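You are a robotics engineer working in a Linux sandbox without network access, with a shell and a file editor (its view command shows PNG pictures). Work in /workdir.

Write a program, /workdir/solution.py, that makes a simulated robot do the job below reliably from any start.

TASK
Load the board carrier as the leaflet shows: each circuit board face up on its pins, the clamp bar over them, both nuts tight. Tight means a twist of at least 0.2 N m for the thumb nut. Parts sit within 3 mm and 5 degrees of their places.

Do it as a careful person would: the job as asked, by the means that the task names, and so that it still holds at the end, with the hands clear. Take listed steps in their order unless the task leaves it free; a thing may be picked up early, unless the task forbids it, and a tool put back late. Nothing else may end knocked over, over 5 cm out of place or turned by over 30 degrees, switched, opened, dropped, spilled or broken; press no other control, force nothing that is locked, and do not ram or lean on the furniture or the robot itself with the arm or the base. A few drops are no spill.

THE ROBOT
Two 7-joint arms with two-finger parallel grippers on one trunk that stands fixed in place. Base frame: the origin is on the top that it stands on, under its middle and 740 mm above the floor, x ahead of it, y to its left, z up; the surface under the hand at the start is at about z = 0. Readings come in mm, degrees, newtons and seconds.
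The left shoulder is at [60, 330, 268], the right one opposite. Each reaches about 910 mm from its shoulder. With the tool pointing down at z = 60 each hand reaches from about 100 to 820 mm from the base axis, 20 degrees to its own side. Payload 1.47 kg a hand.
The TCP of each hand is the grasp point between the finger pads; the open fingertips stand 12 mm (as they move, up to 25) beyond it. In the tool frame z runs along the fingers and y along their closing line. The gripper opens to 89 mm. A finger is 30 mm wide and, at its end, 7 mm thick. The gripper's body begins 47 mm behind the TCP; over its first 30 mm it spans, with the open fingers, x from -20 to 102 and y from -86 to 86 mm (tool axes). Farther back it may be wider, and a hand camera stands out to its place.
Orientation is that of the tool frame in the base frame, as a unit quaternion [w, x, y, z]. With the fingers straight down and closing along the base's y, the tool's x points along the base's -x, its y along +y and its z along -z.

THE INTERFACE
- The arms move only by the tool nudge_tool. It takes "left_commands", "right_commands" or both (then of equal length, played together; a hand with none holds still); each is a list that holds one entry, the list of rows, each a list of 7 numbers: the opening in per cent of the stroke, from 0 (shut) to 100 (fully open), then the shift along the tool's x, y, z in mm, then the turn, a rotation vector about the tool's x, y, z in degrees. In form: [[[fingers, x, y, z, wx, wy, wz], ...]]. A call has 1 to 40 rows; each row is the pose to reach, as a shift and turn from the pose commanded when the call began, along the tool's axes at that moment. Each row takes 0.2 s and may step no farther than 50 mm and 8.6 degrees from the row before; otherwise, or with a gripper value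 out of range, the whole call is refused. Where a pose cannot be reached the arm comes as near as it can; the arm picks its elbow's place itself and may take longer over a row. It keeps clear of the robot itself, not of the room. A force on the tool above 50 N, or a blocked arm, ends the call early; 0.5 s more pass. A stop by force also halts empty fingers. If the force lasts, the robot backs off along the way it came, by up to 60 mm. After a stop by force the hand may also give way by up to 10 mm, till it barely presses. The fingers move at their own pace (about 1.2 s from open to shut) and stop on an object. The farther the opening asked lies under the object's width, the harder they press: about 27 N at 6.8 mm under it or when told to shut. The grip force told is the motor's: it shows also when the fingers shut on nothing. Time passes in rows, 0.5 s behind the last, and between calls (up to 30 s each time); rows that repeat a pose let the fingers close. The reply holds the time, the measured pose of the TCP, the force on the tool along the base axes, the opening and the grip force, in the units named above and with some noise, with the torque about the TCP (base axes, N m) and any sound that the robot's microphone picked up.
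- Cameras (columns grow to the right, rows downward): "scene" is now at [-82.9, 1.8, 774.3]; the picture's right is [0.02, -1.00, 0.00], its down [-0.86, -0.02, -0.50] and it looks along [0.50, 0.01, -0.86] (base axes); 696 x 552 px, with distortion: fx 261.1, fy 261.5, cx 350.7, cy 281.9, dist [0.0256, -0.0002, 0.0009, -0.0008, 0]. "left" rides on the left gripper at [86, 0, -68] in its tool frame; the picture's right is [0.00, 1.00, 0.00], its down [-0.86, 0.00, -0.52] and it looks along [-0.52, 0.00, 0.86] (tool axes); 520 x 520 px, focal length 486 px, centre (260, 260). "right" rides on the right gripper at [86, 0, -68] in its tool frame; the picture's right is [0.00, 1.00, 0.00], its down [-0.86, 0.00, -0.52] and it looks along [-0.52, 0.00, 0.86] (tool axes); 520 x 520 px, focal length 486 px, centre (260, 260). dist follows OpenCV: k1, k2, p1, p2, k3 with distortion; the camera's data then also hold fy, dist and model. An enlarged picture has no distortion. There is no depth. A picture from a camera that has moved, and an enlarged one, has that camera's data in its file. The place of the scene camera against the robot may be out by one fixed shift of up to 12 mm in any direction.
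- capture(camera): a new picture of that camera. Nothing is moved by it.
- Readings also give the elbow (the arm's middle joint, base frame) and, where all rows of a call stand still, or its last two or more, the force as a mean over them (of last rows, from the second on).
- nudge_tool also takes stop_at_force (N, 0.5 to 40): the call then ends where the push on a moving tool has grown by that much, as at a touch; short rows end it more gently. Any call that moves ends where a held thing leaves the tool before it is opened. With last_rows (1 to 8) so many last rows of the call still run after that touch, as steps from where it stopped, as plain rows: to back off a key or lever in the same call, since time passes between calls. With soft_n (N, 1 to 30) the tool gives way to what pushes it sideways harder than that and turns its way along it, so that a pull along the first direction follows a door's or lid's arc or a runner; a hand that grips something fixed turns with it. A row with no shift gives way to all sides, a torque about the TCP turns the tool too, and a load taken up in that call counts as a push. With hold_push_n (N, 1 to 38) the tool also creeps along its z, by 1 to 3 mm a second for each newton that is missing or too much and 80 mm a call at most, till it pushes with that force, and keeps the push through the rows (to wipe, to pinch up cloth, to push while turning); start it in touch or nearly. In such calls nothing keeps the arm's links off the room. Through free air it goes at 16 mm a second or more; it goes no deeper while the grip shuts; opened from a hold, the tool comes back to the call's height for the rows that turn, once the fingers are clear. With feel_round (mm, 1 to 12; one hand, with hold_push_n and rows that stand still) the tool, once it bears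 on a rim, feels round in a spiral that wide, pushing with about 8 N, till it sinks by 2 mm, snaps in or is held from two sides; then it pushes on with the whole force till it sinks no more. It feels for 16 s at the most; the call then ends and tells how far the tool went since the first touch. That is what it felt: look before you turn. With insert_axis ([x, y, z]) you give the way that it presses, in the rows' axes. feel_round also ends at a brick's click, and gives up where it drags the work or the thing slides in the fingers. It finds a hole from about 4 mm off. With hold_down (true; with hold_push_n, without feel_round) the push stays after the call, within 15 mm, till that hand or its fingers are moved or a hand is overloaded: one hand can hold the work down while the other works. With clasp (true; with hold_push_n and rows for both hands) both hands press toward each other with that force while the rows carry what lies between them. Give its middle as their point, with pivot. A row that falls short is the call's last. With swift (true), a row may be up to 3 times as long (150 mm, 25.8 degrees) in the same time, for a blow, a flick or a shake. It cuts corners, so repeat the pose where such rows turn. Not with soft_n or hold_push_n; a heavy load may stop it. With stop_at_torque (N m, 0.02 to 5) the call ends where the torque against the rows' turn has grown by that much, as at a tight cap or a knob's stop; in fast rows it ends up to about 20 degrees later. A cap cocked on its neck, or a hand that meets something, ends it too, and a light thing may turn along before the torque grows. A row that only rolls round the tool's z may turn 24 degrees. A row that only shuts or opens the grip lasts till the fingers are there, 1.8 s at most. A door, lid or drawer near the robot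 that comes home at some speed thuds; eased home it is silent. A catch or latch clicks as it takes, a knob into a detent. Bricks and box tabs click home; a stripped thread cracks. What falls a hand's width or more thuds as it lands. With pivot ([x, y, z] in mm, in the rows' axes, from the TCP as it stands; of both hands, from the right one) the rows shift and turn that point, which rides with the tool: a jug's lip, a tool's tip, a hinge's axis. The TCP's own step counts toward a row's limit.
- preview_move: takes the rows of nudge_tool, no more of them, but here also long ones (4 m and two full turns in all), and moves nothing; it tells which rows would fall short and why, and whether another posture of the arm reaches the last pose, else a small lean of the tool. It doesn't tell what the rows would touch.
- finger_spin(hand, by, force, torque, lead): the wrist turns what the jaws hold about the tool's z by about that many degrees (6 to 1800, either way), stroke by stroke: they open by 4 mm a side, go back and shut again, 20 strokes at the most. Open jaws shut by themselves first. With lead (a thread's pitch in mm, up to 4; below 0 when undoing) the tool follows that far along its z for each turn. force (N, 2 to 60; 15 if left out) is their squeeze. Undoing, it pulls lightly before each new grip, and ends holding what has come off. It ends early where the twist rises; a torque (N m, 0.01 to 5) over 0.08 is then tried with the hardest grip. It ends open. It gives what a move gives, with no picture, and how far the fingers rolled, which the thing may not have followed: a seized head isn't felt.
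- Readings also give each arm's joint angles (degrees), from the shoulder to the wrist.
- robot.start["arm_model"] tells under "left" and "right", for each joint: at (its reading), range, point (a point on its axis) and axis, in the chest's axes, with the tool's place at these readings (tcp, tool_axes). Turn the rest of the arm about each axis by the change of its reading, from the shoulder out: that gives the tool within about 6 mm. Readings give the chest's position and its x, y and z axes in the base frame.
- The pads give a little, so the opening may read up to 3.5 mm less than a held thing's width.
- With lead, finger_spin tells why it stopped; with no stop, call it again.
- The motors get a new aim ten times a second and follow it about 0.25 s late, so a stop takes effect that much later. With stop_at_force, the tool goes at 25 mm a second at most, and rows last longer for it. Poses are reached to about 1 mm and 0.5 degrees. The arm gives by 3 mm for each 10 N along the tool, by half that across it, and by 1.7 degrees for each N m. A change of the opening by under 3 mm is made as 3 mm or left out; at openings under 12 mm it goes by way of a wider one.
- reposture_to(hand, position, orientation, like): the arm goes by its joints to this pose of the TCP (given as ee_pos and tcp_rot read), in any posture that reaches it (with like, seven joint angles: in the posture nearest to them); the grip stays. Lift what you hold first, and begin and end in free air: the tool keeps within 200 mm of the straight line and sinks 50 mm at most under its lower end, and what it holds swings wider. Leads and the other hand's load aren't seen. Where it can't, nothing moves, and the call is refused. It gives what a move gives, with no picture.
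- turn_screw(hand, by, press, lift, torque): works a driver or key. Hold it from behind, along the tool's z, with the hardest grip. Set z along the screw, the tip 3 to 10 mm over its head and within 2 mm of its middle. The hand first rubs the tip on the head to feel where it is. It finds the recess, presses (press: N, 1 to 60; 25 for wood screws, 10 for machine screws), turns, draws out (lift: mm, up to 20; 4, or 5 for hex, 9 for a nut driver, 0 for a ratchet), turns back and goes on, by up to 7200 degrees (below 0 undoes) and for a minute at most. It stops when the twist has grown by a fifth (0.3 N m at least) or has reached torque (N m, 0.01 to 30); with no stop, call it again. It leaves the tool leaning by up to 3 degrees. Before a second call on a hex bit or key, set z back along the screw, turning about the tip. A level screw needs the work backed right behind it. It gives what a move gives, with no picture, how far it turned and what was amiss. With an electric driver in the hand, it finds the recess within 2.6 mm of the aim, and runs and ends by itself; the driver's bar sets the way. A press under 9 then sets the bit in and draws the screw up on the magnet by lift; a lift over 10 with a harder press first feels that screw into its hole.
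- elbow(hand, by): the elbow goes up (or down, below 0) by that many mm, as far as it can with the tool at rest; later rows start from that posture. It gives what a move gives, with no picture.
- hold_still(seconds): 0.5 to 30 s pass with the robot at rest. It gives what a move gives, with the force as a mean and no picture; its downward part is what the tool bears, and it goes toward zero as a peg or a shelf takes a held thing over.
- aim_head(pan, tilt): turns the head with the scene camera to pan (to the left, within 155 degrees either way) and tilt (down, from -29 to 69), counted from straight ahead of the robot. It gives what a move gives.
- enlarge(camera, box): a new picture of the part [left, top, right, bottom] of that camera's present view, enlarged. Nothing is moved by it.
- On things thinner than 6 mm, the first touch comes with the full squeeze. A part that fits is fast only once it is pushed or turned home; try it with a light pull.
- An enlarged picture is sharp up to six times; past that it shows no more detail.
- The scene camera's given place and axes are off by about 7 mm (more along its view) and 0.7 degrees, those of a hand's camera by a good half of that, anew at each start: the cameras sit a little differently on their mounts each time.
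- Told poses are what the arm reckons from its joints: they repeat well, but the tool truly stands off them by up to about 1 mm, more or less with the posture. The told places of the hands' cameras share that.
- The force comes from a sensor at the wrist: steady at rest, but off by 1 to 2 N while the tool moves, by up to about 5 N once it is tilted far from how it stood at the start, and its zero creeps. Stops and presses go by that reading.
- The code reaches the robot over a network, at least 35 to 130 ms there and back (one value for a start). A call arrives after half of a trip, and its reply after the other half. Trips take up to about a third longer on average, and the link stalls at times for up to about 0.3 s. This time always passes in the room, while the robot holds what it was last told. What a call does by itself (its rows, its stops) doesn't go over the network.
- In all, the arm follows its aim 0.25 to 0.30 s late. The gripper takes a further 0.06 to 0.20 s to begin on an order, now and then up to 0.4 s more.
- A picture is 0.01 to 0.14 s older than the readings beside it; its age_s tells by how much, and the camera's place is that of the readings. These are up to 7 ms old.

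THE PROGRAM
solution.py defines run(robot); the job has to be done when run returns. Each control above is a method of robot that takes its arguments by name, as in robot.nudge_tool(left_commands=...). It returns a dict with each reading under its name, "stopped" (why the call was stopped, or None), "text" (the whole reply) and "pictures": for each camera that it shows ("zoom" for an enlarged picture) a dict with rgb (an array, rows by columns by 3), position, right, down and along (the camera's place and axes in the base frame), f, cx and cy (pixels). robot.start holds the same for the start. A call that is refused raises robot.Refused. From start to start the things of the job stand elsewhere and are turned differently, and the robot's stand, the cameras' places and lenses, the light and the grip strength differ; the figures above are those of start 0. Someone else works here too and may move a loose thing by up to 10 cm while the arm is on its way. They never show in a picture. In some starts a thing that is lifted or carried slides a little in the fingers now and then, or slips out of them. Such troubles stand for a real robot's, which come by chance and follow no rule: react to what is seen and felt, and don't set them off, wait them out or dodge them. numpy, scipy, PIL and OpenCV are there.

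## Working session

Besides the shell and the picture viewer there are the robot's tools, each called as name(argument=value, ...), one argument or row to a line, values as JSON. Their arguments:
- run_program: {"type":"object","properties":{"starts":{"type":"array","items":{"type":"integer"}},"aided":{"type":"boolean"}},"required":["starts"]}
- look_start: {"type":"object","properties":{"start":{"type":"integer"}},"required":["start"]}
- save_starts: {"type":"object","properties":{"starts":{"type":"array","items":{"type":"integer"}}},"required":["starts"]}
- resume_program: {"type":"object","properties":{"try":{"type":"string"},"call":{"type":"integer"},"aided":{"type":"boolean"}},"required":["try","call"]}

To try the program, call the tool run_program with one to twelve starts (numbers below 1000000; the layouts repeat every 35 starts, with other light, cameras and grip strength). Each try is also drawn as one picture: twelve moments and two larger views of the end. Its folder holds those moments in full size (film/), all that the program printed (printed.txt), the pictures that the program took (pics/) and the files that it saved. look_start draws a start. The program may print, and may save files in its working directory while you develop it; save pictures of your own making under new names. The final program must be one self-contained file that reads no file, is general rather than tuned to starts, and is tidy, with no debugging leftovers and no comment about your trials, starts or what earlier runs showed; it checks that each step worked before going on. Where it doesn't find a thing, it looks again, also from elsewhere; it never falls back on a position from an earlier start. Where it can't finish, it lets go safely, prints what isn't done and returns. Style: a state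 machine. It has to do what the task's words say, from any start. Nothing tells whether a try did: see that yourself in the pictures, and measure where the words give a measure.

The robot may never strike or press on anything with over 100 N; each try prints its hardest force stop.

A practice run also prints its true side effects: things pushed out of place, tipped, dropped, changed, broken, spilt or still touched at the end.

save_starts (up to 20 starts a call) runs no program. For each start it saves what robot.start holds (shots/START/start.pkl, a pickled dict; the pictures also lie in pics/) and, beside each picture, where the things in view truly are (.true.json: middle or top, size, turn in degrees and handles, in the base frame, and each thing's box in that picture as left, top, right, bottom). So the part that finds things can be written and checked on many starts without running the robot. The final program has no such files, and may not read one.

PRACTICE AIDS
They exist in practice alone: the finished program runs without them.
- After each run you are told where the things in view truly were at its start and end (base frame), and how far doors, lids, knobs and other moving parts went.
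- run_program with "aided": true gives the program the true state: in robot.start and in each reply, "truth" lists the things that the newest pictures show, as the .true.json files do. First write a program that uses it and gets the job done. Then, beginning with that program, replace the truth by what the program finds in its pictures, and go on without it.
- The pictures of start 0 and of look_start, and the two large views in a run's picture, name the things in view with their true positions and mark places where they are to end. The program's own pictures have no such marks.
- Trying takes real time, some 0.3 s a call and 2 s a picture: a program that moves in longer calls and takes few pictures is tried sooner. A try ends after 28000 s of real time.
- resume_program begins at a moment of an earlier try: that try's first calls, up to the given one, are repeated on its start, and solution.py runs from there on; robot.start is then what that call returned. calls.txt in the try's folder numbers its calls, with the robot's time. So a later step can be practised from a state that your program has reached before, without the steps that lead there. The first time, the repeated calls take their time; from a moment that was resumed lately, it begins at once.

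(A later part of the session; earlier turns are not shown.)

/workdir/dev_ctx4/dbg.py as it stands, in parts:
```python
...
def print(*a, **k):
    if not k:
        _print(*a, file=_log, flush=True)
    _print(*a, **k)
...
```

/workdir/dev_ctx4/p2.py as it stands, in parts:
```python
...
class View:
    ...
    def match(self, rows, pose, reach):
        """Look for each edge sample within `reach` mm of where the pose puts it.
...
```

View /workdir/runs/024_start80/v053_left_placed.jpg

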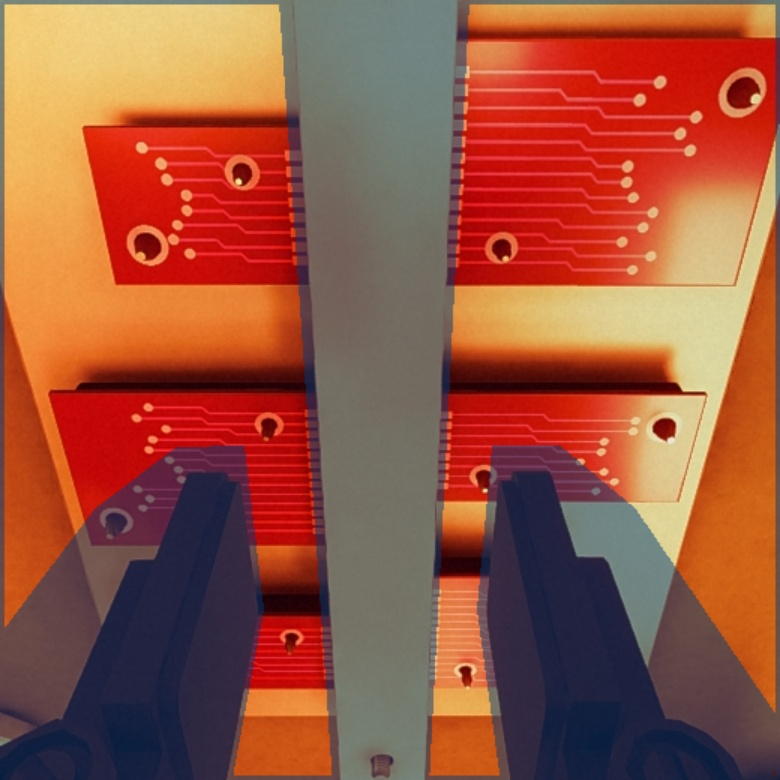

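```bash
cd /workdir && for R in runs/024_start*; do echo -n "$R: "; n=$(grep -n "STATE VERIFY clamp bar" $R/log.txt | head -1 | cut -d: -f1); [ -n "$n" ] && sed -n "$((n+1)),$((n+3))p" $R/log.txt | cut -c1-120 | tr '\n' ' ' | sed 's/  */ /g'; echo; done
```

```text
runs/024_start101:  fit carrier v052_left [217.03 62.93 10.62] yaw -89.29 tilt 0.16 score 0.96 seen 0.38 fit placed v052_left [217.11 63.16 34.28] yaw 90.60 tilt 0.06 score 0.98 seen 0.56 placed 0.25439214983067376 0.12835697081722444 0.0610661861113897 
runs/024_start104:  fit carrier v054_left [258.52 120.79 10.53] yaw -99.91 tilt 0.22 score 0.79 seen 0.36 fit placed v054_left [258.69 123.05 33.86] yaw 80.08 tilt 0.01 score 0.99 seen 0.52 placed 2.287349504602519 0.014785785560830858 -0.26953719748312466 
runs/024_start72:  fit carrier v056_right [292.05 -9.41 10.67] yaw -92.20 tilt 0.17 score 0.91 seen 0.38 fit placed v056_right [292.47 -10.28 35.71] yaw 87.78 tilt 0.74 score 0.98 seen 0.66 placed 1.7304733767890814 0.7431744791083211 1.435815093470353 
runs/024_start75: 
runs/024_start77:  fit carrier v053_right [255.49 97.04 10.74] yaw 152.85 tilt 0.12 score 0.88 seen 0.38 fit placed v053_right [254.05 97.13 34.04] yaw 152.84 tilt 0.15 score 1.00 seen 0.47 placed 1.475276794510083 0.1547648768235267 -0.3036708634522256 
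runs/024_start78:  fit carrier v054_left [285.27 35.51 11.07] yaw -96.61 tilt 0.06 score 0.93 seen 0.41 fit placed v054_left [285.38 34.43 35.38] yaw 83.38 tilt 0.05 score 0.95 seen 0.57 placed 1.3001045467061536 0.05541170386471648 0.7166073901158043 
runs/024_start80:  fit carrier v053_left [271.82 140.64 10.26] yaw -3.18 tilt 0.07 score 0.73 seen 0.35 fit placed v053_left [269.34 140.42 33.49] yaw -3.12 tilt 0.13 score 0.99 seen 0.56 placed 2.518074187000302 0.1440767636124067 -0.3674430117970928 
runs/024_start85:  fit carrier v053_left [248.48 -21.25 10.46] yaw 54.89 tilt 0.16 score 0.83 seen 0.39 fit placed v053_left [247.29 -23.09 33.43] yaw 55.03 tilt 0.03 score 0.94 seen 0.56 placed 2.2785817163410074 0.14829349124103555 -0.631859598439334 
runs/024_start88:  fit carrier v053_right [366.9 110.87 11.26] yaw 79.89 tilt 0.09 score 0.93 seen 0.40 fit placed v053_right [366.95 111.88 35.51] yaw 80.16 tilt 0.14 score 0.96 seen 0.56 placed 1.2045978391095924 0.30594069712153743 0.6490500232408749 
runs/024_start90:  fit carrier v055_right [319.03 -24.02 10.9 ] yaw -89.61 tilt 0.14 score 0.92 seen 0.38 fit placed v055_right [318.87 -24.62 36.31] yaw 90.22 tilt 0.88 score 1.00 seen 0.49 placed 1.9200917020679127 0.8962448868098454 1.8162573090829 
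runs/024_start91: 
runs/024_start92:  fit carrier v052_right [245.96 -35.23 11.17] yaw 143.20 tilt 0.17 score 0.94 seen 0.43 fit placed v052_right [246.89 -35.33 34.6 ] yaw 143.30 tilt 0.19 score 0.98 seen 0.67 placed 0.950649293082512 0.21927172564747283 -0.1720319150538785 
```

```bash
cd /workdir && R=runs/024_start92; grep -n "STATE\|wound\|^[a-z]*:" $R/log.txt | sed -n '/clamp bar/,$p' | sed -n 8,70p | cut -c1-120; n=$(grep -n "STATE INSERT first nut" $R/log.txt | head -1 | cut -d: -f1); sed -n "$((n)),$((n+45))p" $R/log.txt | cut -c1-200
```

```text
321:STATE VERIFY clamp bar t=326 call 203
325:STATE CHOOSE clamp bar t=326 call 204
326:STATE APPROACH first nut t=326 call 204
332:STATE GRASP first nut t=335 call 208
339:STATE CARRY first nut t=344 call 214
342:STATE INSERT first nut t=347 call 216
350:STATE WIND first nut t=351 call 220
370:STATE VERIFY first nut t=401 call 239
374:STATE CHOOSE first nut t=401 call 240
375:STATE APPROACH second nut t=401 call 240
382:STATE GRASP second nut t=413 call 245
389:STATE CARRY second nut t=422 call 251
392:STATE INSERT second nut t=427 call 253
400:STATE WIND second nut t=431 call 257
496:   wound 2156.329285706138 0.14
499:STATE VERIFY second nut t=599 call 353
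503:STATE CHOOSE second nut t=599 call 354
504:STATE APPROACH first nut t=599 call 354
511:STATE GRASP first nut t=610 call 359
516:STATE WIND first nut t=616 call 363
596:   wound 868.3345065626734 0.049999999999999996
597:wind: the first nut doesn't get tight
598:STATE RECOVER first nut t=728 call 441
601:STATE SURVEY first nut t=731 call 443
604:STATE LOCATE first nut t=735 call 448
606:STATE CHOOSE first nut t=735 call 448
607:STATE APPROACH first nut t=735 call 448
613:STATE GRASP first nut t=742 call 452
618:STATE WIND first nut t=748 call 456
808:   wound 1080.0 0.060000000000000005
809:wind: the first nut doesn't get tight
810:STATE RECOVER first nut t=1002 call 645
813:STATE SURVEY first nut t=1005 call 647
816:STATE LOCATE first nut t=1008 call 652
818:STATE CHOOSE first nut t=1008 call 652
819:STATE APPROACH first nut t=1008 call 652
825:STATE GRASP first nut t=1014 call 656
830:STATE WIND first nut t=1020 call 660
846:   wound 90.0 0.43
849:STATE VERIFY first nut t=1044 call 677
853:STATE CHOOSE first nut t=1044 call 678
854:STATE APPROACH second nut t=1044 call 678
861:STATE GRASP second nut t=1053 call 683
866:STATE WIND second nut t=1059 call 687
1032:   wound 918.0 0.45999999999999996
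1035:STATE VERIFY second nut t=1282 call 854
1039:STATE CHOOSE second nut t=1282 call 855
1040:STATE APPROACH first nut t=1282 call 855
1047:STATE GRASP first nut t=1292 call 860
1052:STATE WIND first nut t=1298 call 864
1224:   wound 985.0802053516886 -0.05
1225:wind: the first nut doesn't get tight
1226:STATE FINISH first nut t=1531 call 1034
STATE INSERT first nut t=347 call 216
   fit held v055_right [ 386.89 -141.36  113.24] yaw 23.12 tilt 0.29 score 0.87 seen 0.72
   slid [-0.37 -0.37  0.14  0.08  0.04 -0.  ]
   fit carrier v055_right [245.47 -35.55  11.1 ] yaw 143.20 tilt 0.04 score 1.00 seen 0.22
   move [ 362.4 -122.4   76.5] err [-0.33 -0.13 -0.37  0.25  0.15  0.08] F [ 0.4  0.  -0.3] T [0.   0.07 0.01] o 25.2  
   move [ 362.4 -122.4   63.6] err [ 0.27 -0.23  7.83  0.25  0.15  0.08] F [0.2 0.1 0.3] T [-0.05  0.04 -0.01] o 25.2 stopped in row 5 (right hand): the force on the tool changed by as muc 
   height 5.335770795334135
   move [ 362.4 -122.4   70.6] err [ 0.27 -0.23  0.8   0.25  0.15  0.08] F [0.1 0.2 0.2] T [-0.05  0.01 -0.01] o 25.2  
STATE WIND first nut t=351 call 220
   roll 260 [ 362.5 -122.3   70.6] tilt 0.00 o 24.8 20.9 F [0.1 0.2 0.2] T [ 0.01 -0.01 -0.01] q [ 12.  -3.  22. 150.   2.  33. 150.] 
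   grip 35 -> 35.2 0.2 F [-0.1  0.2 -0.2] 
   roll -300 [ 362.5 -122.2   70.2] tilt 0.41 o 35.2 0.1 F [-0.4  0.3  0.2] T [-0.03 -0.05  0.01] q [  22.   -2.   13.  150.    0.   33. -149.] 
   grip 17 -> 26.8 20.4 F [-0.1 -0.8  0.2] 
   roll 300 [ 362.6 -122.3   69.4] tilt 0.36 o 26.8 20.0 F [0.5 0.7 0.3] T [-0.09  0.03 -0.02] q [ 13.  -2.  22. 149.   1.  33. 150.] 
   grip 35 -> 34.8 0.1 F [0.  0.6 0.1] 
   roll -305 [ 362.6 -122.4   68.9] tilt 0.23 o 34.8 0.0 F [0.1 0.2 0.3] T [-0.03  0.02  0.  ] q [  22.   -2.   13.  150.    1.   32. -154.] 
   grip 17 -> 26.8 21.9 F [ 0.3 -0.1  0.6] 
   roll 305 [ 362.7 -122.3   69. ] tilt 0.16 o 26.8 22.0 F [ 0.7  0.  -0.2] T [-0.01  0.05 -0.02] q [ 13.  -2.  22. 150.   2.  33. 150.] 
   grip 35 -> 35.2 0.0 F [0.2 0.3 0.3] 
   roll -305 [ 362.5 -122.5   68.6] tilt 0.41 o 35.2 0.1 F [-0.5  0.   0.2] T [ 0.   -0.07  0.01] q [  22.   -2.   13.  150.    0.   32. -154.] 
   grip 17 -> 26.4 19.8 F [-0.2  0.4  0.3] 
   roll 305 [ 362.4 -122.4   67.9] tilt 0.11 o 24.8 22.7 F [0.  0.8 0.4] T [-0.11  0.03  0.02] q [ 14.  -2.  21. 150.   1.  32. 150.] 
   grip 35 -> 35.2 0.1 F [0.3 0.6 0.1] 
   roll -305 [ 362.4 -122.4   67.8] tilt 0.26 o 35.2 0.0 F [ 0.  -0.1  0.3] T [0.02 0.01 0.01] q [  21.   -2.   13.  150.    1.   32. -154.] 
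   grip 17 -> 26.4 19.4 F [-0.1  0.5 -0.1] 
   roll 211 [ 362.4 -122.4   67.3] tilt 0.11 o 26.4 19.9 F [-0.7 -0.6  1.3] T [0.   0.01 0.  ] q [ 16.  -2.  18. 150.   1.  32.  56.] 
   grip 35 -> 35.5 0.2 F [-0.1  0.2  0.2] 
   move [ 362.4 -122.2  126.8] err [-0.27  0.49  1.04  0.14 -0.12 -0.18] F [-0.1  0.1 -0.2] T [-0.01 -0.02  0.01] o 35.5  
STATE VERIFY first nut t=401 call 239
   fit carrier v056_right [245.07 -34.3   10.76] yaw 143.28 tilt 0.13 score 0.91 seen 0.52
   fit placed v056_right [ 362.23 -121.89   53.88] yaw -142.03 tilt 0.13 score 0.88 seen 1.00
   placed 1.5631514378994977 0.13049165759585565 1.5286377358788172
STATE CHOOSE first nut t=401 call 240
STATE APPROACH second nut t=401 call 240
   pick [(2.7, 'left', 330, 0), (2.8, 'left', 300, 0), (2.9, 'left', 60, 0), (3.0, 'left', 90, 0)]
   grip 44 -> 43.9 0.2 F [0.3 0.1 0.1] 
   go right [ 493. -254.  478.] q [ 70.   0. -60.  75.   0. 105.   0.] dq 10.5 err [-0.24  0.06  0.5   0.01  0.01  0.14] 
   go left [355. 393.  91.] q [-21. -19.  10. 161.   5.  38. 134.] dq 0.2 err [ 0.43 -0.19  0.46 -0.1   0.03 -0.1 ] 
   move [355.2 392.8  91.5] err [-0.17 -0.05 -0.26 -0.1   0.03  0.01] F [0.3 0.  0. ] T [-0.01  0.07  0.02] o 43.9  
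   fit nut v057_left [354.78 392.67  17.56] yaw 0.04 tilt 0.01 score 0.83 seen 1.00
STATE GRASP second nut t=413 call 245
   move [354.5 392.8  55.5] err [-0.04  0.09 -0.07  0.    0.    0.02] F [ 0.  -0.1 -0.3] T [0.   0.05 0.03] o 43.9  
   move [354.5 392.8  31.5] err [-0.34 -0.01 -0.17  0.    0.    0.02] F [ 0.1 -0.1  0. ] T [0.   0.06 0.02] o 43.9  
   fit between v058_left [355.02 392.21  17.77] yaw -0.00 tilt 0.01 score 0.73 seen 1.00
   grip 17 -> 25.9 19.9 F [-0.1  0.1  0. ] 
   move [354.5 392.8  43.5] err [-0.04 -0.31 -0.27 -0.11  0.03  0.02] F [ 0.3  0.1 -0.5] T [-0.01  0.08  0.01] o 25.9  
```

```bash
cd /workdir && R=runs/024_start92; f(){ sed -n "$1" $R/log.txt | sed 's/  */ /g; s/ q \[.*\]//; s/stopped in row \([0-9]*\).*/STOP\1/' | cut -c1-130; }; f 400,503p | grep -v "grip 35"; echo ......; f 504,596p | grep -v "grip 35"
```

```text
STATE WIND second nut t=431 call 257
 roll 270 [129.4 52.9 70.7] tilt 0.62 o 24.8 23.5 F [ 0.1 -0.3 -0.1] T [-0.04 0.04 -0.01] 
 roll 20 [129.3 52.8 70.7] tilt 0.51 o 24.8 24.0 F [ 0.4 -0.2 0.1] T [0. 0.08 0.02] 
 roll -305 [129.6 52.2 69.7] tilt 0.58 o 35.2 0.1 F [ 0.3 0.2 -0.1] T [-0.04 0.08 0.01] 
 grip 17 -> 26.4 19.7 F [-1.9 1.4 0. ] 
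 roll 285 [129.6 52.7 68.8] tilt 0.51 o 25.9 22.8 F [0. 0.4 0.1] T [-0.04 0.09 0.04] 
 roll 20 [129.6 52.6 68.8] tilt 0.57 o 25.9 23.1 F [ 0.1 -0.1 0.1] T [-0.04 0.09 0. ] 
 roll -75 [129.4 52.6 69. ] tilt 0.36 o 34.8 0.0 F [ 0.4 -0.2 -0.3] T [0.01 0.1 0.02] 
 grip 17 -> 26.8 21.8 F [0.1 1.5 0.3] 
 roll 70 [129.4 52.9 68.8] tilt 0.41 o 26.8 21.6 F [ 0.4 0. -0.2] T [-0.01 0.07 -0.01] 
 roll -300 [129.5 52.8 68.8] tilt 0.36 o 35.2 0.0 F [ 0.2 -0.2 -0.3] T [0.02 0.06 0.01] 
 grip 17 -> 25.9 19.9 F [ 0. 0.4 -0.1] 
 roll 285 [129.2 53.1 68. ] tilt 0.49 o 24.8 17.6 F [ 0.3 -0.1 -0.2] T [0. 0.06 0.02] 
 roll 20 [129.2 53.1 67.9] tilt 0.41 o 24.8 17.8 F [0.8 2.7 1.3] T [0.03 0.06 0.03] 
 roll -75 [129.5 52.3 68. ] tilt 0.67 o 35.2 0.1 F [ 0.3 -0.1 -0.2] T [0.01 0.09 0.01] 
 grip 17 -> 26.8 20.1 F [-0.5 2. -0.2] 
 roll 70 [129.3 52.8 67.6] tilt 0.47 o 26.8 20.7 F [0.6 0.5 0. ] T [-0.01 0.17 -0.02] 
 roll -70 [129.5 52.3 67.7] tilt 0.41 o 34.8 0.1 F [0.5 0. 0. ] T [-0.01 0.12 0.01] 
 grip 17 -> 26.4 20.5 F [-0.6 2. -0.1] 
 roll 70 [129.4 52.5 67.3] tilt 0.47 o 25.6 19.1 F [ 0.9 -0.3 -0.1] T [-0.05 0.09 -0.02] 
 roll -65 [129.4 52.4 67.6] tilt 0.41 o 34.8 0.1 F [0.2 0.1 0. ] T [-0.03 0.07 0.01] 
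 grip 17 -> 26.8 21.4 F [0.1 1.7 0. ] 
 roll 65 [129.2 52.7 67.4] tilt 0.41 o 26.8 21.6 F [ 0. -0.1 -0.2] T [ 0.04 0.08 -0.01] 
 roll -65 [129.2 52.2 67.5] tilt 0.73 o 35.2 0.1 F [ 0.2 -0.1 -0.2] T [-0.01 0.07 0.01] 
 grip 17 -> 24.8 17.4 F [-0.1 1.8 -0.1] 
 roll 65 [129. 52.9 67.1] tilt 0.36 o 24.8 17.4 F [0.1 3. 1.9] T [0.15 0.06 0. ] 
 roll -65 [129.1 52.4 67.2] tilt 0.57 o 35.2 0.1 F [ 0.2 0.1 -0.1] T [-0.02 0.07 0. ] 
 grip 17 -> 26.8 20.7 F [0. 1.3 0.1] 
 roll 65 [129.1 52.9 66.9] tilt 0.57 o 26.8 21.3 F [0.8 2.8 0.7] T [-0.01 0.13 -0.02] 
 roll -70 [129.3 52.4 67.2] tilt 0.67 o 35.2 0.0 F [ 0.2 -0.1 -0.4] T [0. 0.07 0. ] 
 grip 17 -> 24.8 17.1 F [ 0.1 0. -0.1] 
 roll 70 [129.2 52.8 66.9] tilt 0.41 o 24.8 17.9 F [-0.1 -0.1 0.3] T [ 0.01 0.04 -0.01] 
 roll -65 [129.3 52.5 66.9] tilt 0.47 o 35.2 0.1 F [0.2 0. 0. ] T [0. 0.09 0. ] 
 grip 17 -> 26.8 20.3 F [-0.1 1.7 -0.1] 
 roll 65 [129.3 52.7 66.7] tilt 0.32 o 26.8 20.7 F [ 0.5 0.6 -0.1] T [-0.01 0.05 0.01] 
 roll -65 [129.2 52.6 66.5] tilt 0.49 o 35.2 0.1 F [ 0.3 0.2 -0.3] T [-0.04 0.09 0.01] 
 grip 17 -> 25.2 22.4 F [0.4 1. 0.4] 
 roll 65 [129.2 53. 66.2] tilt 0.57 o 25.2 22.8 F [0.4 0.1 0.5] T [0.13 0.06 0.02] 
 roll -65 [129. 53. 66.1] tilt 0.62 o 35.2 0.1 F [0.5 0. 0. ] T [-0.01 0.12 0.01] 
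 grip 17 -> 26.8 20.9 F [ 0.4 -0.2 0.3] 
 roll 65 [129. 53. 66.] tilt 0.26 o 26.8 20.7 F [-0.5 -0.6 0. ] T [ 0.12 0.02 -0.01] 
 roll -65 [129.1 53. 66. ] tilt 0.36 o 35.2 0.0 F [ 0. 0.1 -0.2] T [-0.01 0.03 0.01] 
 grip 17 -> 25.9 19.2 F [-0.6 0.2 0.9] 
 roll 65 [129.1 52.9 65.9] tilt 0.46 o 25.9 23.8 F [0. 0.1 0. ] T [-0.03 0.15 0.02] 
 roll -65 [129.1 52.4 65.8] tilt 0.41 o 34.8 0.0 F [ 0.2 -0.1 -0.2] T [0.01 0.07 0.01] 
 grip 17 -> 26.8 20.9 F [-0.5 2.5 -0.2] 
 roll 65 [129.1 53. 65.6] tilt 0.34 o 26.8 21.1 F [-0.2 0.3 -0.2] T [0.04 0.02 0. ] 
 roll -60 [129.2 52.6 66.2] tilt 0.32 o 34.8 0.1 F [ 0.2 -0.3 -0.2] T [0.04 0.07 0. ] 
 grip 17 -> 26.8 21.9 F [-0.2 2.3 -0.1] 
 roll 60 [129. 53.2 65.8] tilt 0.57 o 26.8 21.4 F [-0.4 0.2 -0.1] T [ 0.06 0.07 -0.01] 
 roll -65 [129.3 53.1 65.3] tilt 0.57 o 34.8 0.1 F [0.3 0.1 0. ] T [-0.02 0.09 0.02] 
 grip 17 -> 25.2 22.5 F [ 0. -0.2 0. ] 
 roll 65 [129.3 52.9 65.1] tilt 0.41 o 25.2 22.2 F [ 0. -0.5 -0.2] T [ 0.1 -0.06 0. ] 
 roll -60 [129.5 52.8 65.2] tilt 0.57 o 35.2 0.1 F [ 0.1 0.3 -0.1] T [-0.06 0.06 0.01] 
 grip 17 -> 26.8 20.5 F [ 0. 1.7 -0.2] 
 roll 60 [129.4 52.8 64.9] tilt 0.57 o 26.8 21.0 F [ 0.5 0.6 -0.2] T [-0.1 0.11 -0.02] 
 roll -60 [129.5 52.9 64.7] tilt 0.51 o 34.8 0.1 F [0.2 0.2 0.2] T [-0.03 0.09 0. ] 
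 grip 17 -> 26.8 21.1 F [0.2 1.1 0.1] 
 roll 60 [129.4 52.9 65.7] tilt 0.57 o 26.8 21.2 F [ 0.2 0.2 -0.3] T [-0.01 0.13 -0.02] 
 roll -65 [129.5 52.8 64.8] tilt 0.57 o 34.8 0.1 F [ 0.1 0.1 -0.3] T [-0.02 0.05 0. ] 
 grip 17 -> 25.6 19.3 F [0. 1.6 0.1] 
 roll 65 [129.4 52.8 64.6] tilt 0.41 o 24.8 23.4 F [ 0.2 -0.4 0. ] T [ 0.07 0.04 -0.02] 
 roll -60 [129.3 52.5 64.8] tilt 0.51 o 35.2 0.0 F [ 0.5 0. -0.3] T [-0.01 0.11 0.01] 
 grip 17 -> 26.8 20.4 F [0. 2.2 0. ] 
 roll 60 [129.3 53. 64.5] tilt 0.41 o 26.8 20.5 F [0.2 0.5 0. ] T [0.01 0.09 0.03] 
 roll -60 [129.5 52.9 64.7] tilt 0.81 o 34.8 0.1 F [ 0.3 -0.1 -0.3] T [0.02 0.09 0.01] 
 grip 17 -> 26.8 21.4 F [0.4 0.7 0.2] 
 roll 60 [129.4 52.9 64.6] tilt 0.41 o 26.8 21.5 F [ 0.5 0. -0.1] T [-0.01 0.15 -0.02] 
 roll -60 [129.5 52.6 64.7] tilt 0.47 o 34.8 0.0 F [ 0.3 -0.1 -0.2] T [0.01 0.08 0.02] 
 grip 17 -> 25.2 17.8 F [ 0.1 1.7 -0.1] 
 TEXT nudge_tool ['STOP3
 roll 14 [129.4 53. 64.7] tilt 0.41 o 24.8 23.4 F [0.3 0.9 0.5] T [-0.03 0.1 -0.02] STOP3
 roll 6 [129.4 53. 64.7] tilt 0.41 o 24.8 23.2 F [-0.4 -0.9 -0.1] T [0. 0.12 0.12] 
 roll 6 [129.4 53. 64.7] tilt 0.41 o 24.8 24.1 F [ 0. -0.4 -0.4] T [-0.01 0.14 0.16] 
 wound 2156.329285706138 0.14
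 move [129.7 53.1 124.6] err [-0.32 0.15 0.29 -0.09 -0. 0.1 ] F [ 0.4 -0.2 0. ] T [0.02 0.1 0.01] o 35.2 
STATE VERIFY second nut t=599 call 353
 fit carrier v060_left [245.69 -35.21 11.59] yaw 142.76 tilt 0.09 score 0.84 seen 0.33
 fit placed v060_left [130.11 53.09 51.91] yaw 8.09 tilt 0.75 score 0.77 seen 1.00
 placed 1.4284652212666502 0.7559066937169174 -1.273863009923197
STATE CHOOSE second nut t=599 call 354
......
STATE APPROACH first nut t=599 call 354
 pick [(-1.1, 'right', 210, 0), (-1.0, 'right', 180, 0), (-0.8, 'left', 120, 0), (-0.7, 'left', 90, 0)]
 grip 44 -> 43.6 0.1 F [0.4 0.6 0.3] 
 go left [493. 254. 478.] 
 go right [ 362. -124. 127.] 
 move [ 361.9 -123.6 126.7] err [-0.09 0.25 -0.25 0.23 0.1 -0.12] F [0.1 0.6 0.2] T [-0.09 0.02 0. ] o 43.6 
 fit nut v061_right [ 363.07 -123.01 54.05] yaw -0.00 tilt 0.00 score 0.88 seen 1.00
STATE GRASP first nut t=610 call 359
 move [ 363.9 -123.1 90.1] err [-0. -0.23 -0.67 0.24 0.1 -0.13] F [0.3 0.6 0. ] T [-0.09 0.04 0.01] o 43.6 
 move [ 363.9 -123.1 66.1] err [ 0.3 0.17 -0.07 0.24 0.1 -0.13] F [-0.2 0.9 0.2] T [-0.14 -0.02 0.01] o 43.6 
 fit between v062_right [ 362.84 -123. 54.81] yaw 142.75 tilt 0.01 score 0.75 seen 1.00
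 grip 17 -> 25.6 20.1 F [0. 2.4 0.3] 
STATE WIND first nut t=616 call 363
 roll 6 [ 364.2 -122.8 66.2] tilt 0.11 o 25.2 18.8 F [-0.1 0.4 0.7] T [-0.03 0. 0.01] 
 roll 6 [ 364.1 -123. 66.2] tilt 0.16 o 25.2 19.0 F [-0.5 -0.6 0.8] T [-0.03 0. -0.02] 
 roll 6 [ 364. -123.1 66.1] tilt 0.16 o 25.2 18.7 F [-0.2 -0.3 0.5] T [-0.04 -0.02 0.01] 
 roll 6 [ 363.9 -123.3 66.1] tilt 0.16 o 25.2 19.0 F [-0.6 -0.1 0.8] T [-0.11 -0.02 0. ] 
 roll 6 [ 363.8 -123.4 66.1] tilt 0.16 o 25.2 18.8 F [-0.3 0.4 0.4] T [-0.13 0.02 -0.01] 
 roll 260 [ 363.2 -121. 65.4] tilt 0.26 o 24.8 18.5 F [-2.3 4.3 0. ] T [-0.04 -0.04 0.02] 
 roll -305 [ 364.2 -123. 65.3] tilt 0.11 o 35.2 0.2 F [-0.1 0.7 0.2] T [-0.11 -0.01 0. ] 
 grip 17 -> 26.4 19.0 F [-0.1 3.2 -0.1] 
 TEXT nudge_tool ['STOP9
 roll 191 [ 361.6 -122.4 65.1] tilt 0.34 o 25.2 21.5 F [ 1.2 -0.2 -0.2] T [-0.07 -0.01 0.02] STOP9
 roll 6 [ 361.5 -122.2 65. ] tilt 0.32 o 25.2 21.2 F [2.8 0.4 0.4] T [-0.16 0.03 0.08] 
 roll 6 [ 361.5 -122.1 65. ] tilt 0.26 o 25.2 21.9 F [ 2.4 -0.3 0.2] T [-0.06 0.01 0.01] 
 roll 6 [ 361.5 -122. 65. ] tilt 0.26 o 25.2 21.6 F [3.9 0.1 0.2] T [-0.19 0.07 0.08] 
 roll 6 [ 361.6 -121.9 65. ] tilt 0.32 o 25.2 21.3 F [ 3.8 0.2 -0.2] T [-0.15 0.02 0.07] 
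 roll 6 [ 361.6 -121.9 65. ] tilt 0.34 o 25.2 21.2 F [ 3.7 -0.6 0. ] T [-0.16 0.07 0.09] 
 roll 6 [ 361.6 -121.8 65.1] tilt 0.34 o 25.2 21.6 F [3.7 0.6 0.2] T [-0.18 0.03 0.09] 
 roll 6 [ 361.6 -121.7 65.1] tilt 0.34 o 25.2 21.5 F [2.4 2.1 0.2] T [-0.06 0.02 0.12] 
 roll 6 [ 361.7 -121.7 65.1] tilt 0.47 o 25.2 21.5 F [3.2 2.6 0.2] T [-0.12 0.04 0.12] 
 roll 6 [ 361.8 -121.5 65. ] tilt 0.26 o 25.2 21.0 F [2.7 2. 0.3] T [-0.01 0.07 0.1 ] 
 roll 6 [ 361.8 -121.5 65. ] tilt 0.26 o 25.2 21.3 F [3.7 2. 0.1] T [-0.01 0.1 0.13] 
 roll 6 [ 361.9 -121.5 65. ] tilt 0.36 o 25.2 21.2 F [3.4 1.7 0.2] T [-0.03 0.06 0.14] 
 roll 6 [ 361.9 -121.4 65. ] tilt 0.16 o 25.2 20.8 F [3.5 2.2 0.6] T [-0.01 0.12 0.14] 
 roll 6 [ 362. -121.4 65. ] tilt 0.11 o 25.2 20.8 F [2.4 1.4 0. ] T [-0.08 -0.27 0.11] 
 roll 6 [ 362.1 -121.4 65. ] tilt 0.16 o 25.2 21.5 F [2.8 2.5 0.1] T [-0.13 -0.26 0.11] 
 roll 6 [ 362.1 -121.4 64.8] tilt 0.00 o 25.2 21.4 F [ 2.8 2.9 -0.2] T [-0.17 -0.24 0.16] 
 roll 6 [ 362. -121.7 64.8] tilt 0.16 o 25.2 21.1 F [4.6 2.4 0.2] T [-0.11 -0.29 0.13] 
 roll 6 [ 362.1 -121.7 64.8] tilt 0.11 o 25.2 21.3 F [2.6 2.5 0.1] T [-0.1 -0.22 0.19] 
 roll 6 [ 362.1 -121.8 64.8] tilt 0.16 o 25.2 21.2 F [5.1 2.4 0.4] T [-0.17 -0.23 0.12] 
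 roll -300 [ 360.7 -122.4 64.9] tilt 0.47 o 35.2 0.0 F [0. 0. 0.3] T [-0.01 0. 0.01] 
 grip 17 -> 26.8 20.1 F [ 0.8 -2.4 0.7] 
 roll 6 [ 361.1 -122.9 64.6] tilt 0.46 o 26.8 20.6 F [ 0.9 -0.2 -0.1] T [-0.12 0.02 0.19] 
 roll 6 [ 361. -122.8 64.6] tilt 0.36 o 26.8 21.2 F [0.2 0.9 0. ] T [-0.1 0.07 0.07] 
 roll 6 [ 361.3 -122.8 64.6] tilt 0.36 o 26.4 19.8 F [ 0.9 0.3 -0.1] T [-0.01 -0.02 -0.01] 
 roll 6 [ 360.5 -122.5 64.5] tilt 0.34 o 25.9 22.7 F [0.3 0.7 0.3] T [-0.07 0.05 -0.01] 
 roll 6 [ 360.5 -122.4 64.6] tilt 0.34 o 25.2 21.5 F [0.3 0.5 0.1] T [0.05 0.07 0.09] 
 roll 6 [ 360.5 -122.2 64.5] tilt 0.26 o 24.8 21.5 F [0.2 1.3 0.1] T [-0.11 -0.04 0.2 ] 
 roll 6 [ 360.6 -122.1 64.5] tilt 0.32 o 24.8 20.8 F [-0.4 0.5 1.6] T [-0.19 0.01 0.15] 
 roll 6 [ 360.8 -121.7 64.6] tilt 0.32 o 24.8 21.5 F [0.3 3.2 0.3] T [-0.1 0.01 0.18] 
 roll 6 [ 360.9 -121.6 64.6] tilt 0.32 o 24.8 21.1 F [-0.9 2.1 1.7] T [-0.01 0.05 0.18] 
 roll 6 [ 361. -121.5 64.6] tilt 0.26 o 24.8 21.3 F [-0.4 3.4 0.5] T [-0.09 -0.02 0.25] 
 roll 6 [ 361.1 -121.3 64.6] tilt 0.11 o 25.2 21.5 F [0.8 3.8 0.1] T [-0.03 0.08 0.21] 
 roll 6 [ 361.3 -121.3 64.6] tilt 0.36 o 25.2 21.5 F [-0.1 3.5 0.2] T [-0.08 0.08 0.17] 
 roll 6 [ 361.3 -121.4 64.5] tilt 0.26 o 25.2 21.6 F [ 0. 4.1 -0.1] T [0.01 0.02 0.24] 
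 roll 6 [ 361.4 -121.4 64.5] tilt 0.23 o 25.2 21.9 F [ 1.8 3.8 -0.1] T [-0.03 -0.16 0.25] 
 roll 6 [ 361.5 -121.4 64.4] tilt 0.23 o 25.2 21.5 F [2.4 4. 0. ] T [0. 0.11 0.28] 
 roll 6 [ 361. -122.3 64.4] tilt 0.34 o 25.2 22.3 F [1.9 3.5 0.1] T [0.01 0.03 0.16] 
 roll 6 [ 361.2 -122.3 64.4] tilt 0.36 o 25.2 22.2 F [0.7 1.4 0.2] T [-0.03 0.03 0.34] 
 roll 6 [ 361.2 -122.1 64.5] tilt 0.32 o 25.9 22.7 F [ 0.2 0. -0.1] T [0.08 0.01 0.24] 
 roll 6 [ 361.4 -121.8 64.6] tilt 0.26 o 26.4 24.0 F [3.1 3. 0.3] T [-0.06 -0.02 0.27] 
 roll 6 [ 361.4 -122.7 64.5] tilt 0.23 o 26.8 24.1 F [2.8 0.9 0.4] T [-0.13 -0.13 0.22] 
 roll 6 [ 361.6 -122.8 64.6] tilt 0.36 o 26.8 23.9 F [3.1 0.5 0.1] T [-0.06 -0.07 0.18] 
 roll 6 [ 361.5 -123.1 64.6] tilt 0.11 o 26.8 23.6 F [ 3.5 -1.3 -0.3] T [-0.09 0.05 0.04] 
 roll 6 [ 361.7 -123. 64.7] tilt 0.11 o 25.9 23.2 F [ 3.9 -0.5 0.1] T [-0.16 -0.01 -0.02] 
 roll 6 [ 361.9 -123. 64.7] tilt 0.16 o 25.2 21.4 F [ 3.3 -0.8 0.1] T [-0.1 -0.08 -0.02] 
 roll 6 [ 362.5 -122.6 64.7] tilt 0.26 o 25.2 21.6 F [4. 0.4 0.1] T [0. 0.05 0.26] 
 roll 6 [ 362.4 -123. 64.7] tilt 0.26 o 25.2 22.1 F [ 5.4 0.1 -0.2] T [-0.12 -0.18 0.27] 
 roll 6 [ 361.6 -123.5 64.6] tilt 0.36 o 25.9 24.3 F [ 2.7 -2.4 0.6] T [-0.07 -0.01 0.28] 
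 roll 6 [ 361.2 -123.8 64.7] tilt 0.26 o 26.8 24.0 F [ 3.3 -2.2 0.2] T [-0.03 0.01 0.16] 
 roll 6 [ 361.6 -123.7 64.5] tilt 0.00 o 26.8 24.0 F [ 3.9 -2. -0.1] T [-0.18 -0.11 0.12] 
 roll 6 [ 361.1 -123.8 64.5] tilt 0.51 o 26.8 24.1 F [ 2.2 -3.8 -0.1] T [-0.06 0.04 0.07] 
 roll 6 [ 360.7 -123.9 64.5] tilt 0.58 o 26.4 23.6 F [ 1.3 -3.1 0.1] T [-0.26 -0.06 0.04] 
 roll 6 [ 360.3 -124. 64.1] tilt 0.36 o 25.9 22.7 F [ 1.8 -3. 0.1] T [-0.18 -0.01 -0.02] 
 roll 6 [ 360.2 -123.9 64.2] tilt 0.62 o 25.2 21.5 F [ 1.4 -2.2 0.1] T [-0.14 0.06 0.08] 
 roll 6 [ 360.6 -124. 64.2] tilt 0.34 o 25.6 22.1 F [ 0.9 -4.6 0.1] T [-0.05 0. 0.26] 
 roll 6 [ 359.9 -123.6 64.2] tilt 0.51 o 26.4 23.6 F [-2.6 -3.2 0.7] T [-0.07 -0.01 0.2 ] 
 roll 6 [ 360.6 -123.9 64.2] tilt 0.36 o 26.8 24.0 F [-0.5 -3.4 0.9] T [-0.2 0.07 0.23] 
 roll 6 [ 360.3 -123.6 64.2] tilt 0.49 o 26.8 23.7 F [ 0.5 -2.4 -0.3] T [-0.13 0.05 0.18] 
 roll 6 [ 360.2 -123.6 64.2] tilt 0.70 o 26.8 23.9 F [-0.6 -3.1 -0.1] T [-0.02 -0.02 0.08] 
 roll 6 [ 360.3 -123.5 64.3] tilt 0.47 o 26.4 23.9 F [-0.8 -3.9 0.5] T [-0.13 -0.03 0.02] 
 roll 6 [ 360.2 -123.2 64.6] tilt 0.34 o 25.6 22.4 F [-0.5 -2.4 -0.1] T [-0.11 -0.02 -0.05] 
 roll 6 [ 360. -122.7 64.7] tilt 0.41 o 25.2 21.9 F [-1.2 -2.1 -0.3] T [-0.16 0. 0.27] 
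 roll 6 [ 360.4 -122.9 64.6] tilt 0.57 o 25.2 22.2 F [-2.5 -1.7 0.5] T [-0.17 0. 0.27] 
 roll 6 [ 360.3 -122.4 64.5] tilt 0.62 o 25.9 23.8 F [-2.3 -0.2 -0.1] T [-0.04 -0.02 0.23] 
 roll 6 [ 360.4 -122.5 64.7] tilt 0.47 o 26.8 23.6 F [-0.5 0.1 0.1] T [-0.12 0.1 0.19] 
 roll 6 [ 360.5 -122.3 64.6] tilt 0.46 o 26.8 23.9 F [ 0.5 0.6 -0.2] T [-0.08 0.12 0.15] 
 roll 6 [ 360.7 -122.1 64.6] tilt 0.36 o 26.8 23.8 F [ 0.4 0.3 -0.2] T [-0.08 -0.05 0.06] 
 roll 4 [ 360.8 -121.9 64.6] tilt 0.26 o 26.8 23.7 F [-0.4 0.1 0.6] T [-0.05 -0.01 0.06] 
 wound 868.3345065626734 0.049999999999999996
```

```bash
cd /workdir && cat > dev/t_wind.py <<'E'
import sys,re,glob
import numpy as np
import cv2
rows=[]
for R in sys.argv[1:]:
    L=open(R+'/log.txt').read().split('\n')
    gb=[float(l.split()[4]) for l in L if l.startswith('   grip 41 ->') or l.startswith('   grip 25 ->')]
    seq=[];cur=None
    for l in L:
        if l.startswith('STATE WIND'): cur=[l.split()[2],[]]; seq.append(cur)
        m=re.match(r'\s+roll (-?\d+) .* o ([\d.]+) ([\d.]+) F \[(.*?)\] T \[(.*?)\]',l)
        if m and cur: cur[1].append((int(m[1]),float(m[2]),float(m[5].split()[2])))
    print(R,'grip %.1f'%np.median(gb))
    for name,s in seq[1:]:
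        out=[];
        for a,o,t in s:
            if a<0: out.append('|')
            elif a>6: out.append('(%d)'%a)
            else: out.append('%d%s'%(round(t*100),'^' if o>26.2 else '' if o<25.4 else "'"))
        print('  ',name[:3],' '.join(out[-45:]))
E
python dev/t_wind.py runs/024_start{72,77,78,85,88,90,101,104}
```

```text
runs/024_start72 grip 19.3
   fir (19) 2 -2 -1 1 1 (235) | (290) (15) | (172)
   sec (265) (20) | (275) (25) | (275) (25) | (275) (25) | (275) (25) | (275) (25) | (275) (25) | (48) 4 5 12
   fir 11^ 9^ 11^ 3' -3 10 6 11 11 16 14 12 14 17 17 23 14 16 15 18 29 24 23 28 35' 26^ 22^ 20^ 17^ 11' -10 29 26' | 5^ -2' 37 29' 26^ 19^ 14^ 6^ -6' 9 44'
   sec -4' 22 20' 14^ 24^ 17^ 0^ 3' 4 28' 31^ 9^ 12^ -6^ -8^ -16' 30 31' 24^ 20^ 6^ 10^ 5' -18 28' 28^ 23^ 18^ 9^ 9^ -9' 18 25' 31^ 19^ 11^ 0^ | 24^ 15^ 18^ 8^ 3' -25 46
   fir 43'
runs/024_start77 grip 22.6
   sec (130) | (150) | (150) | (150) | (150) | (150) | (150) | (150) | (150) | (150) | (145) | (145) | (150) | (145) | (60) 13^
   fir -1^ 0^ 2^ 1^ 0^ (255) (15) | (50) 3^ 6^ 5^ 4^ 2^ 3^ 9^ 5^ 4^ 8^ 5^ -2' 1 7 9 10 8 12 10 9 10 14 18 19 12 20 16 16 13 29 26 29 42
   sec 17^ 8^ -20' 26 42' 28^ 26^ 17^ 14^ 4' -14 38 42' 28^ 31^ 21^ 11^ -2' 27 42' 28^ 15^ | 26' 23^ 21^ 21^ 11^ -10' 25 49'
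   fir 4^ 5^ -1' 38 38 34 45
runs/024_start78 grip 21.6
   sec (280) (15) | (290) (15) | (285) (20) | (285) (20) | (285) (20) | (285) (20) | (285) (14) | 3 19
   fir 3' 3' (245) (25) | (122) 5^ 7^ 10^ 7^ 8^ 8^ 8^ 9^ 10^ 9^ 14^ 15^ 15^ -2^ 15^ 6^ 5' -4 10 12 -5 9 16 -6 17 35 8 38 26 | 14^ 18^ -2^ -7' 38 35 34 38 52
   sec 36' 28^ 27^ 15^ 15^ 4^ -8' 43
   fir 46
runs/024_start85 grip 22.8
   sec (270) (15) | (285) (20) | (285) (15) | (280) (20) | (285) (20) | (285) (15) | (285) (15) | (28) 10^
   fir 0 4 3 2 2 (250) | (29) 2^ 5^ 7^ 6^ 6^ 6^ 10^ 6^ 9^ 8^ 10^ 11^ 16^ 16^ 15^ 13^ 9^ -5' 9 9 24 25 20 5 11 22 36 37 31 36 45
   sec 21^ 17^ 12^ -1^ -13' 44
runs/024_start88 grip 22.9
   sec (260) (20) | (285) (20) | (285) (20) | (285) (20) | (285) (20) | (285) (20) | (285) (20) | (21) 6 9 17
   fir 1^ 0^ 1^ 0^ 1^ (245) | (257) 8^ 7^ 8^ 9^ 8^ 10^ 11^ | 14 8 17 15 19 6 12 13 24 22 17 19 19 30 33 33 33 43
   sec 36' 35^ 23^ 16^ -3^ -5' 6 35' 32^ 30^ 22^ 8^ -3^ -9' 30 38' 23^ 26^ 16^ 3^ -17' -8 31 32^ 5^ 13^ -5^ -4^ -5' 22 32' 29^ 12^ 12^ 2^ -1' -20 43
   fir 24^ 17^ 8^ -2^ -14' 16 58
runs/024_start90 grip 25.2
   sec (270) (20) | (285) (20) | (285) (15) | (285) (20) | (285) (15) | (285) (15) | (285) (15) | (21) 17
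   fir 14^ 16^ 5^ 1^ -6' 16 15 22 14 23 7 | 5^ 4^ -2' 8 23 27 31 33 34 35 25' 22^ 16^ 15^ 2^ -5' 17 35' 20^ 23^ -4^ 0^ 3^ -5' 16 27' 15^ 14^ 16^ 7^ -6' -4 43'
   sec -22 36 31' 33^ 19^ 0^ 2^ -12' 13 37' 32^ 18^ 21^ 9^ 0' -7 39 39' 25^ 25^ 18^ -6^ | 30^ 20^ 15^ 9^ -6' -5 36' 37^ 27^ 18^ 14^ 3^ -4' 28 24' 15^ 28^ 14^ 10^ -10' 6 42'
   fir 30^ 21^ 14^ 15^ 2^ -5' 13 39' 33^ 29^ 18^ 8^ 2' 3 32' 28^ 26^ 21^ 6^ 6^ -9' 15 40' 25^ 24^ 5^ -9^ -8' 6 46'
   sec -13' 6 40' 19^ 23^ 12^ 10^ -2^ -11' 47
   fir 29^ 26^ 22^ 11^ 2^ -5' 31 34' 31^ 18^ 17^ 0^ -1' -13 39' 28^ 13^ 5^ 14^ 1^ -10' 25 30' 19^ 20^ 14^ 11^ -13' -15 46'
   sec -10' 8 34' 32^ 23^ 19^ 1^ 0^ -11 34 31' 19^ 11^ 18^ -5^ -2' 5 40' 33^ 6^ 13^ 0^ -8^ -13' 49
   fir 28^ 26^ 17^ 8^ 5^ -8' 9 37' 26^ 21^ 20^ 5^ -2' 10 33' 22^ 31^ 19^ 6^ -7^ -20' 34 27' 22^ 18^ -5^ 11^ -18' -19 45'
   sec -15' 16 36' 31^ 22^ 18^ 11^ -9^ -15' 46
   fir 26^ 27^ 13^ 5^ 4^ -11' 34 39' 35^ 24^ 15^ -1^ -10' 11 40' 30^ 26^ 22^ 0^ 8^ -7' 32 41'
   sec 0' 19 39' 33^ 19^ 16^ 0^ 3^ -8' 34 26' 32^ 12^ 1^ 1^ -12' 17 43'
   fir 33^ 28^ 20^ 14^ 6^ -17' 32 35' 32^ 21^ 19^ 7^ -4' -5 33' 33^ 11^ 15^ 13^ 6^ -11' 31 30' 21^ 20^ -1^ 9^ 0' 6 44'
   sec -2' 18 43'
runs/024_start101 grip 23.0
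   sec (270) (20) | (285) (20) | (285) (20) | (285) (20) | (285) (20) | (285) (15) | (285) (15) | (20) 19
   fir 3 3 2 (255) (25) | (65) 6^ 1^ 1^ 1^ 5' 3' (29) 5 7 10 9 9 12 9 6 10 9 8 14 7 11 7 -3 | 16^ 13^ 20^ 6^ 6^ -10' 25 20 15 17 37 14 25 47
   sec -4' 37 44'
runs/024_start104 grip 25.1
   sec (260) | (300) | (300) | (305) | (300) | (300) | (305) | (45)
   fir (250) (20) | (94) 5^ 5^ 7^ 6^ 3^ 6^ 5^ 7^ 8^ 6^ 11^ 11^ 10^ 18^ 14^ 14^ 15^ 15^ 14^ 21^ 23^ 26^ 18^ 6^ 11^ 7^ -7 26 32 35 18 23 21 39 | 14^ -6^ -3' 30 37 48
   sec 34 45'
```

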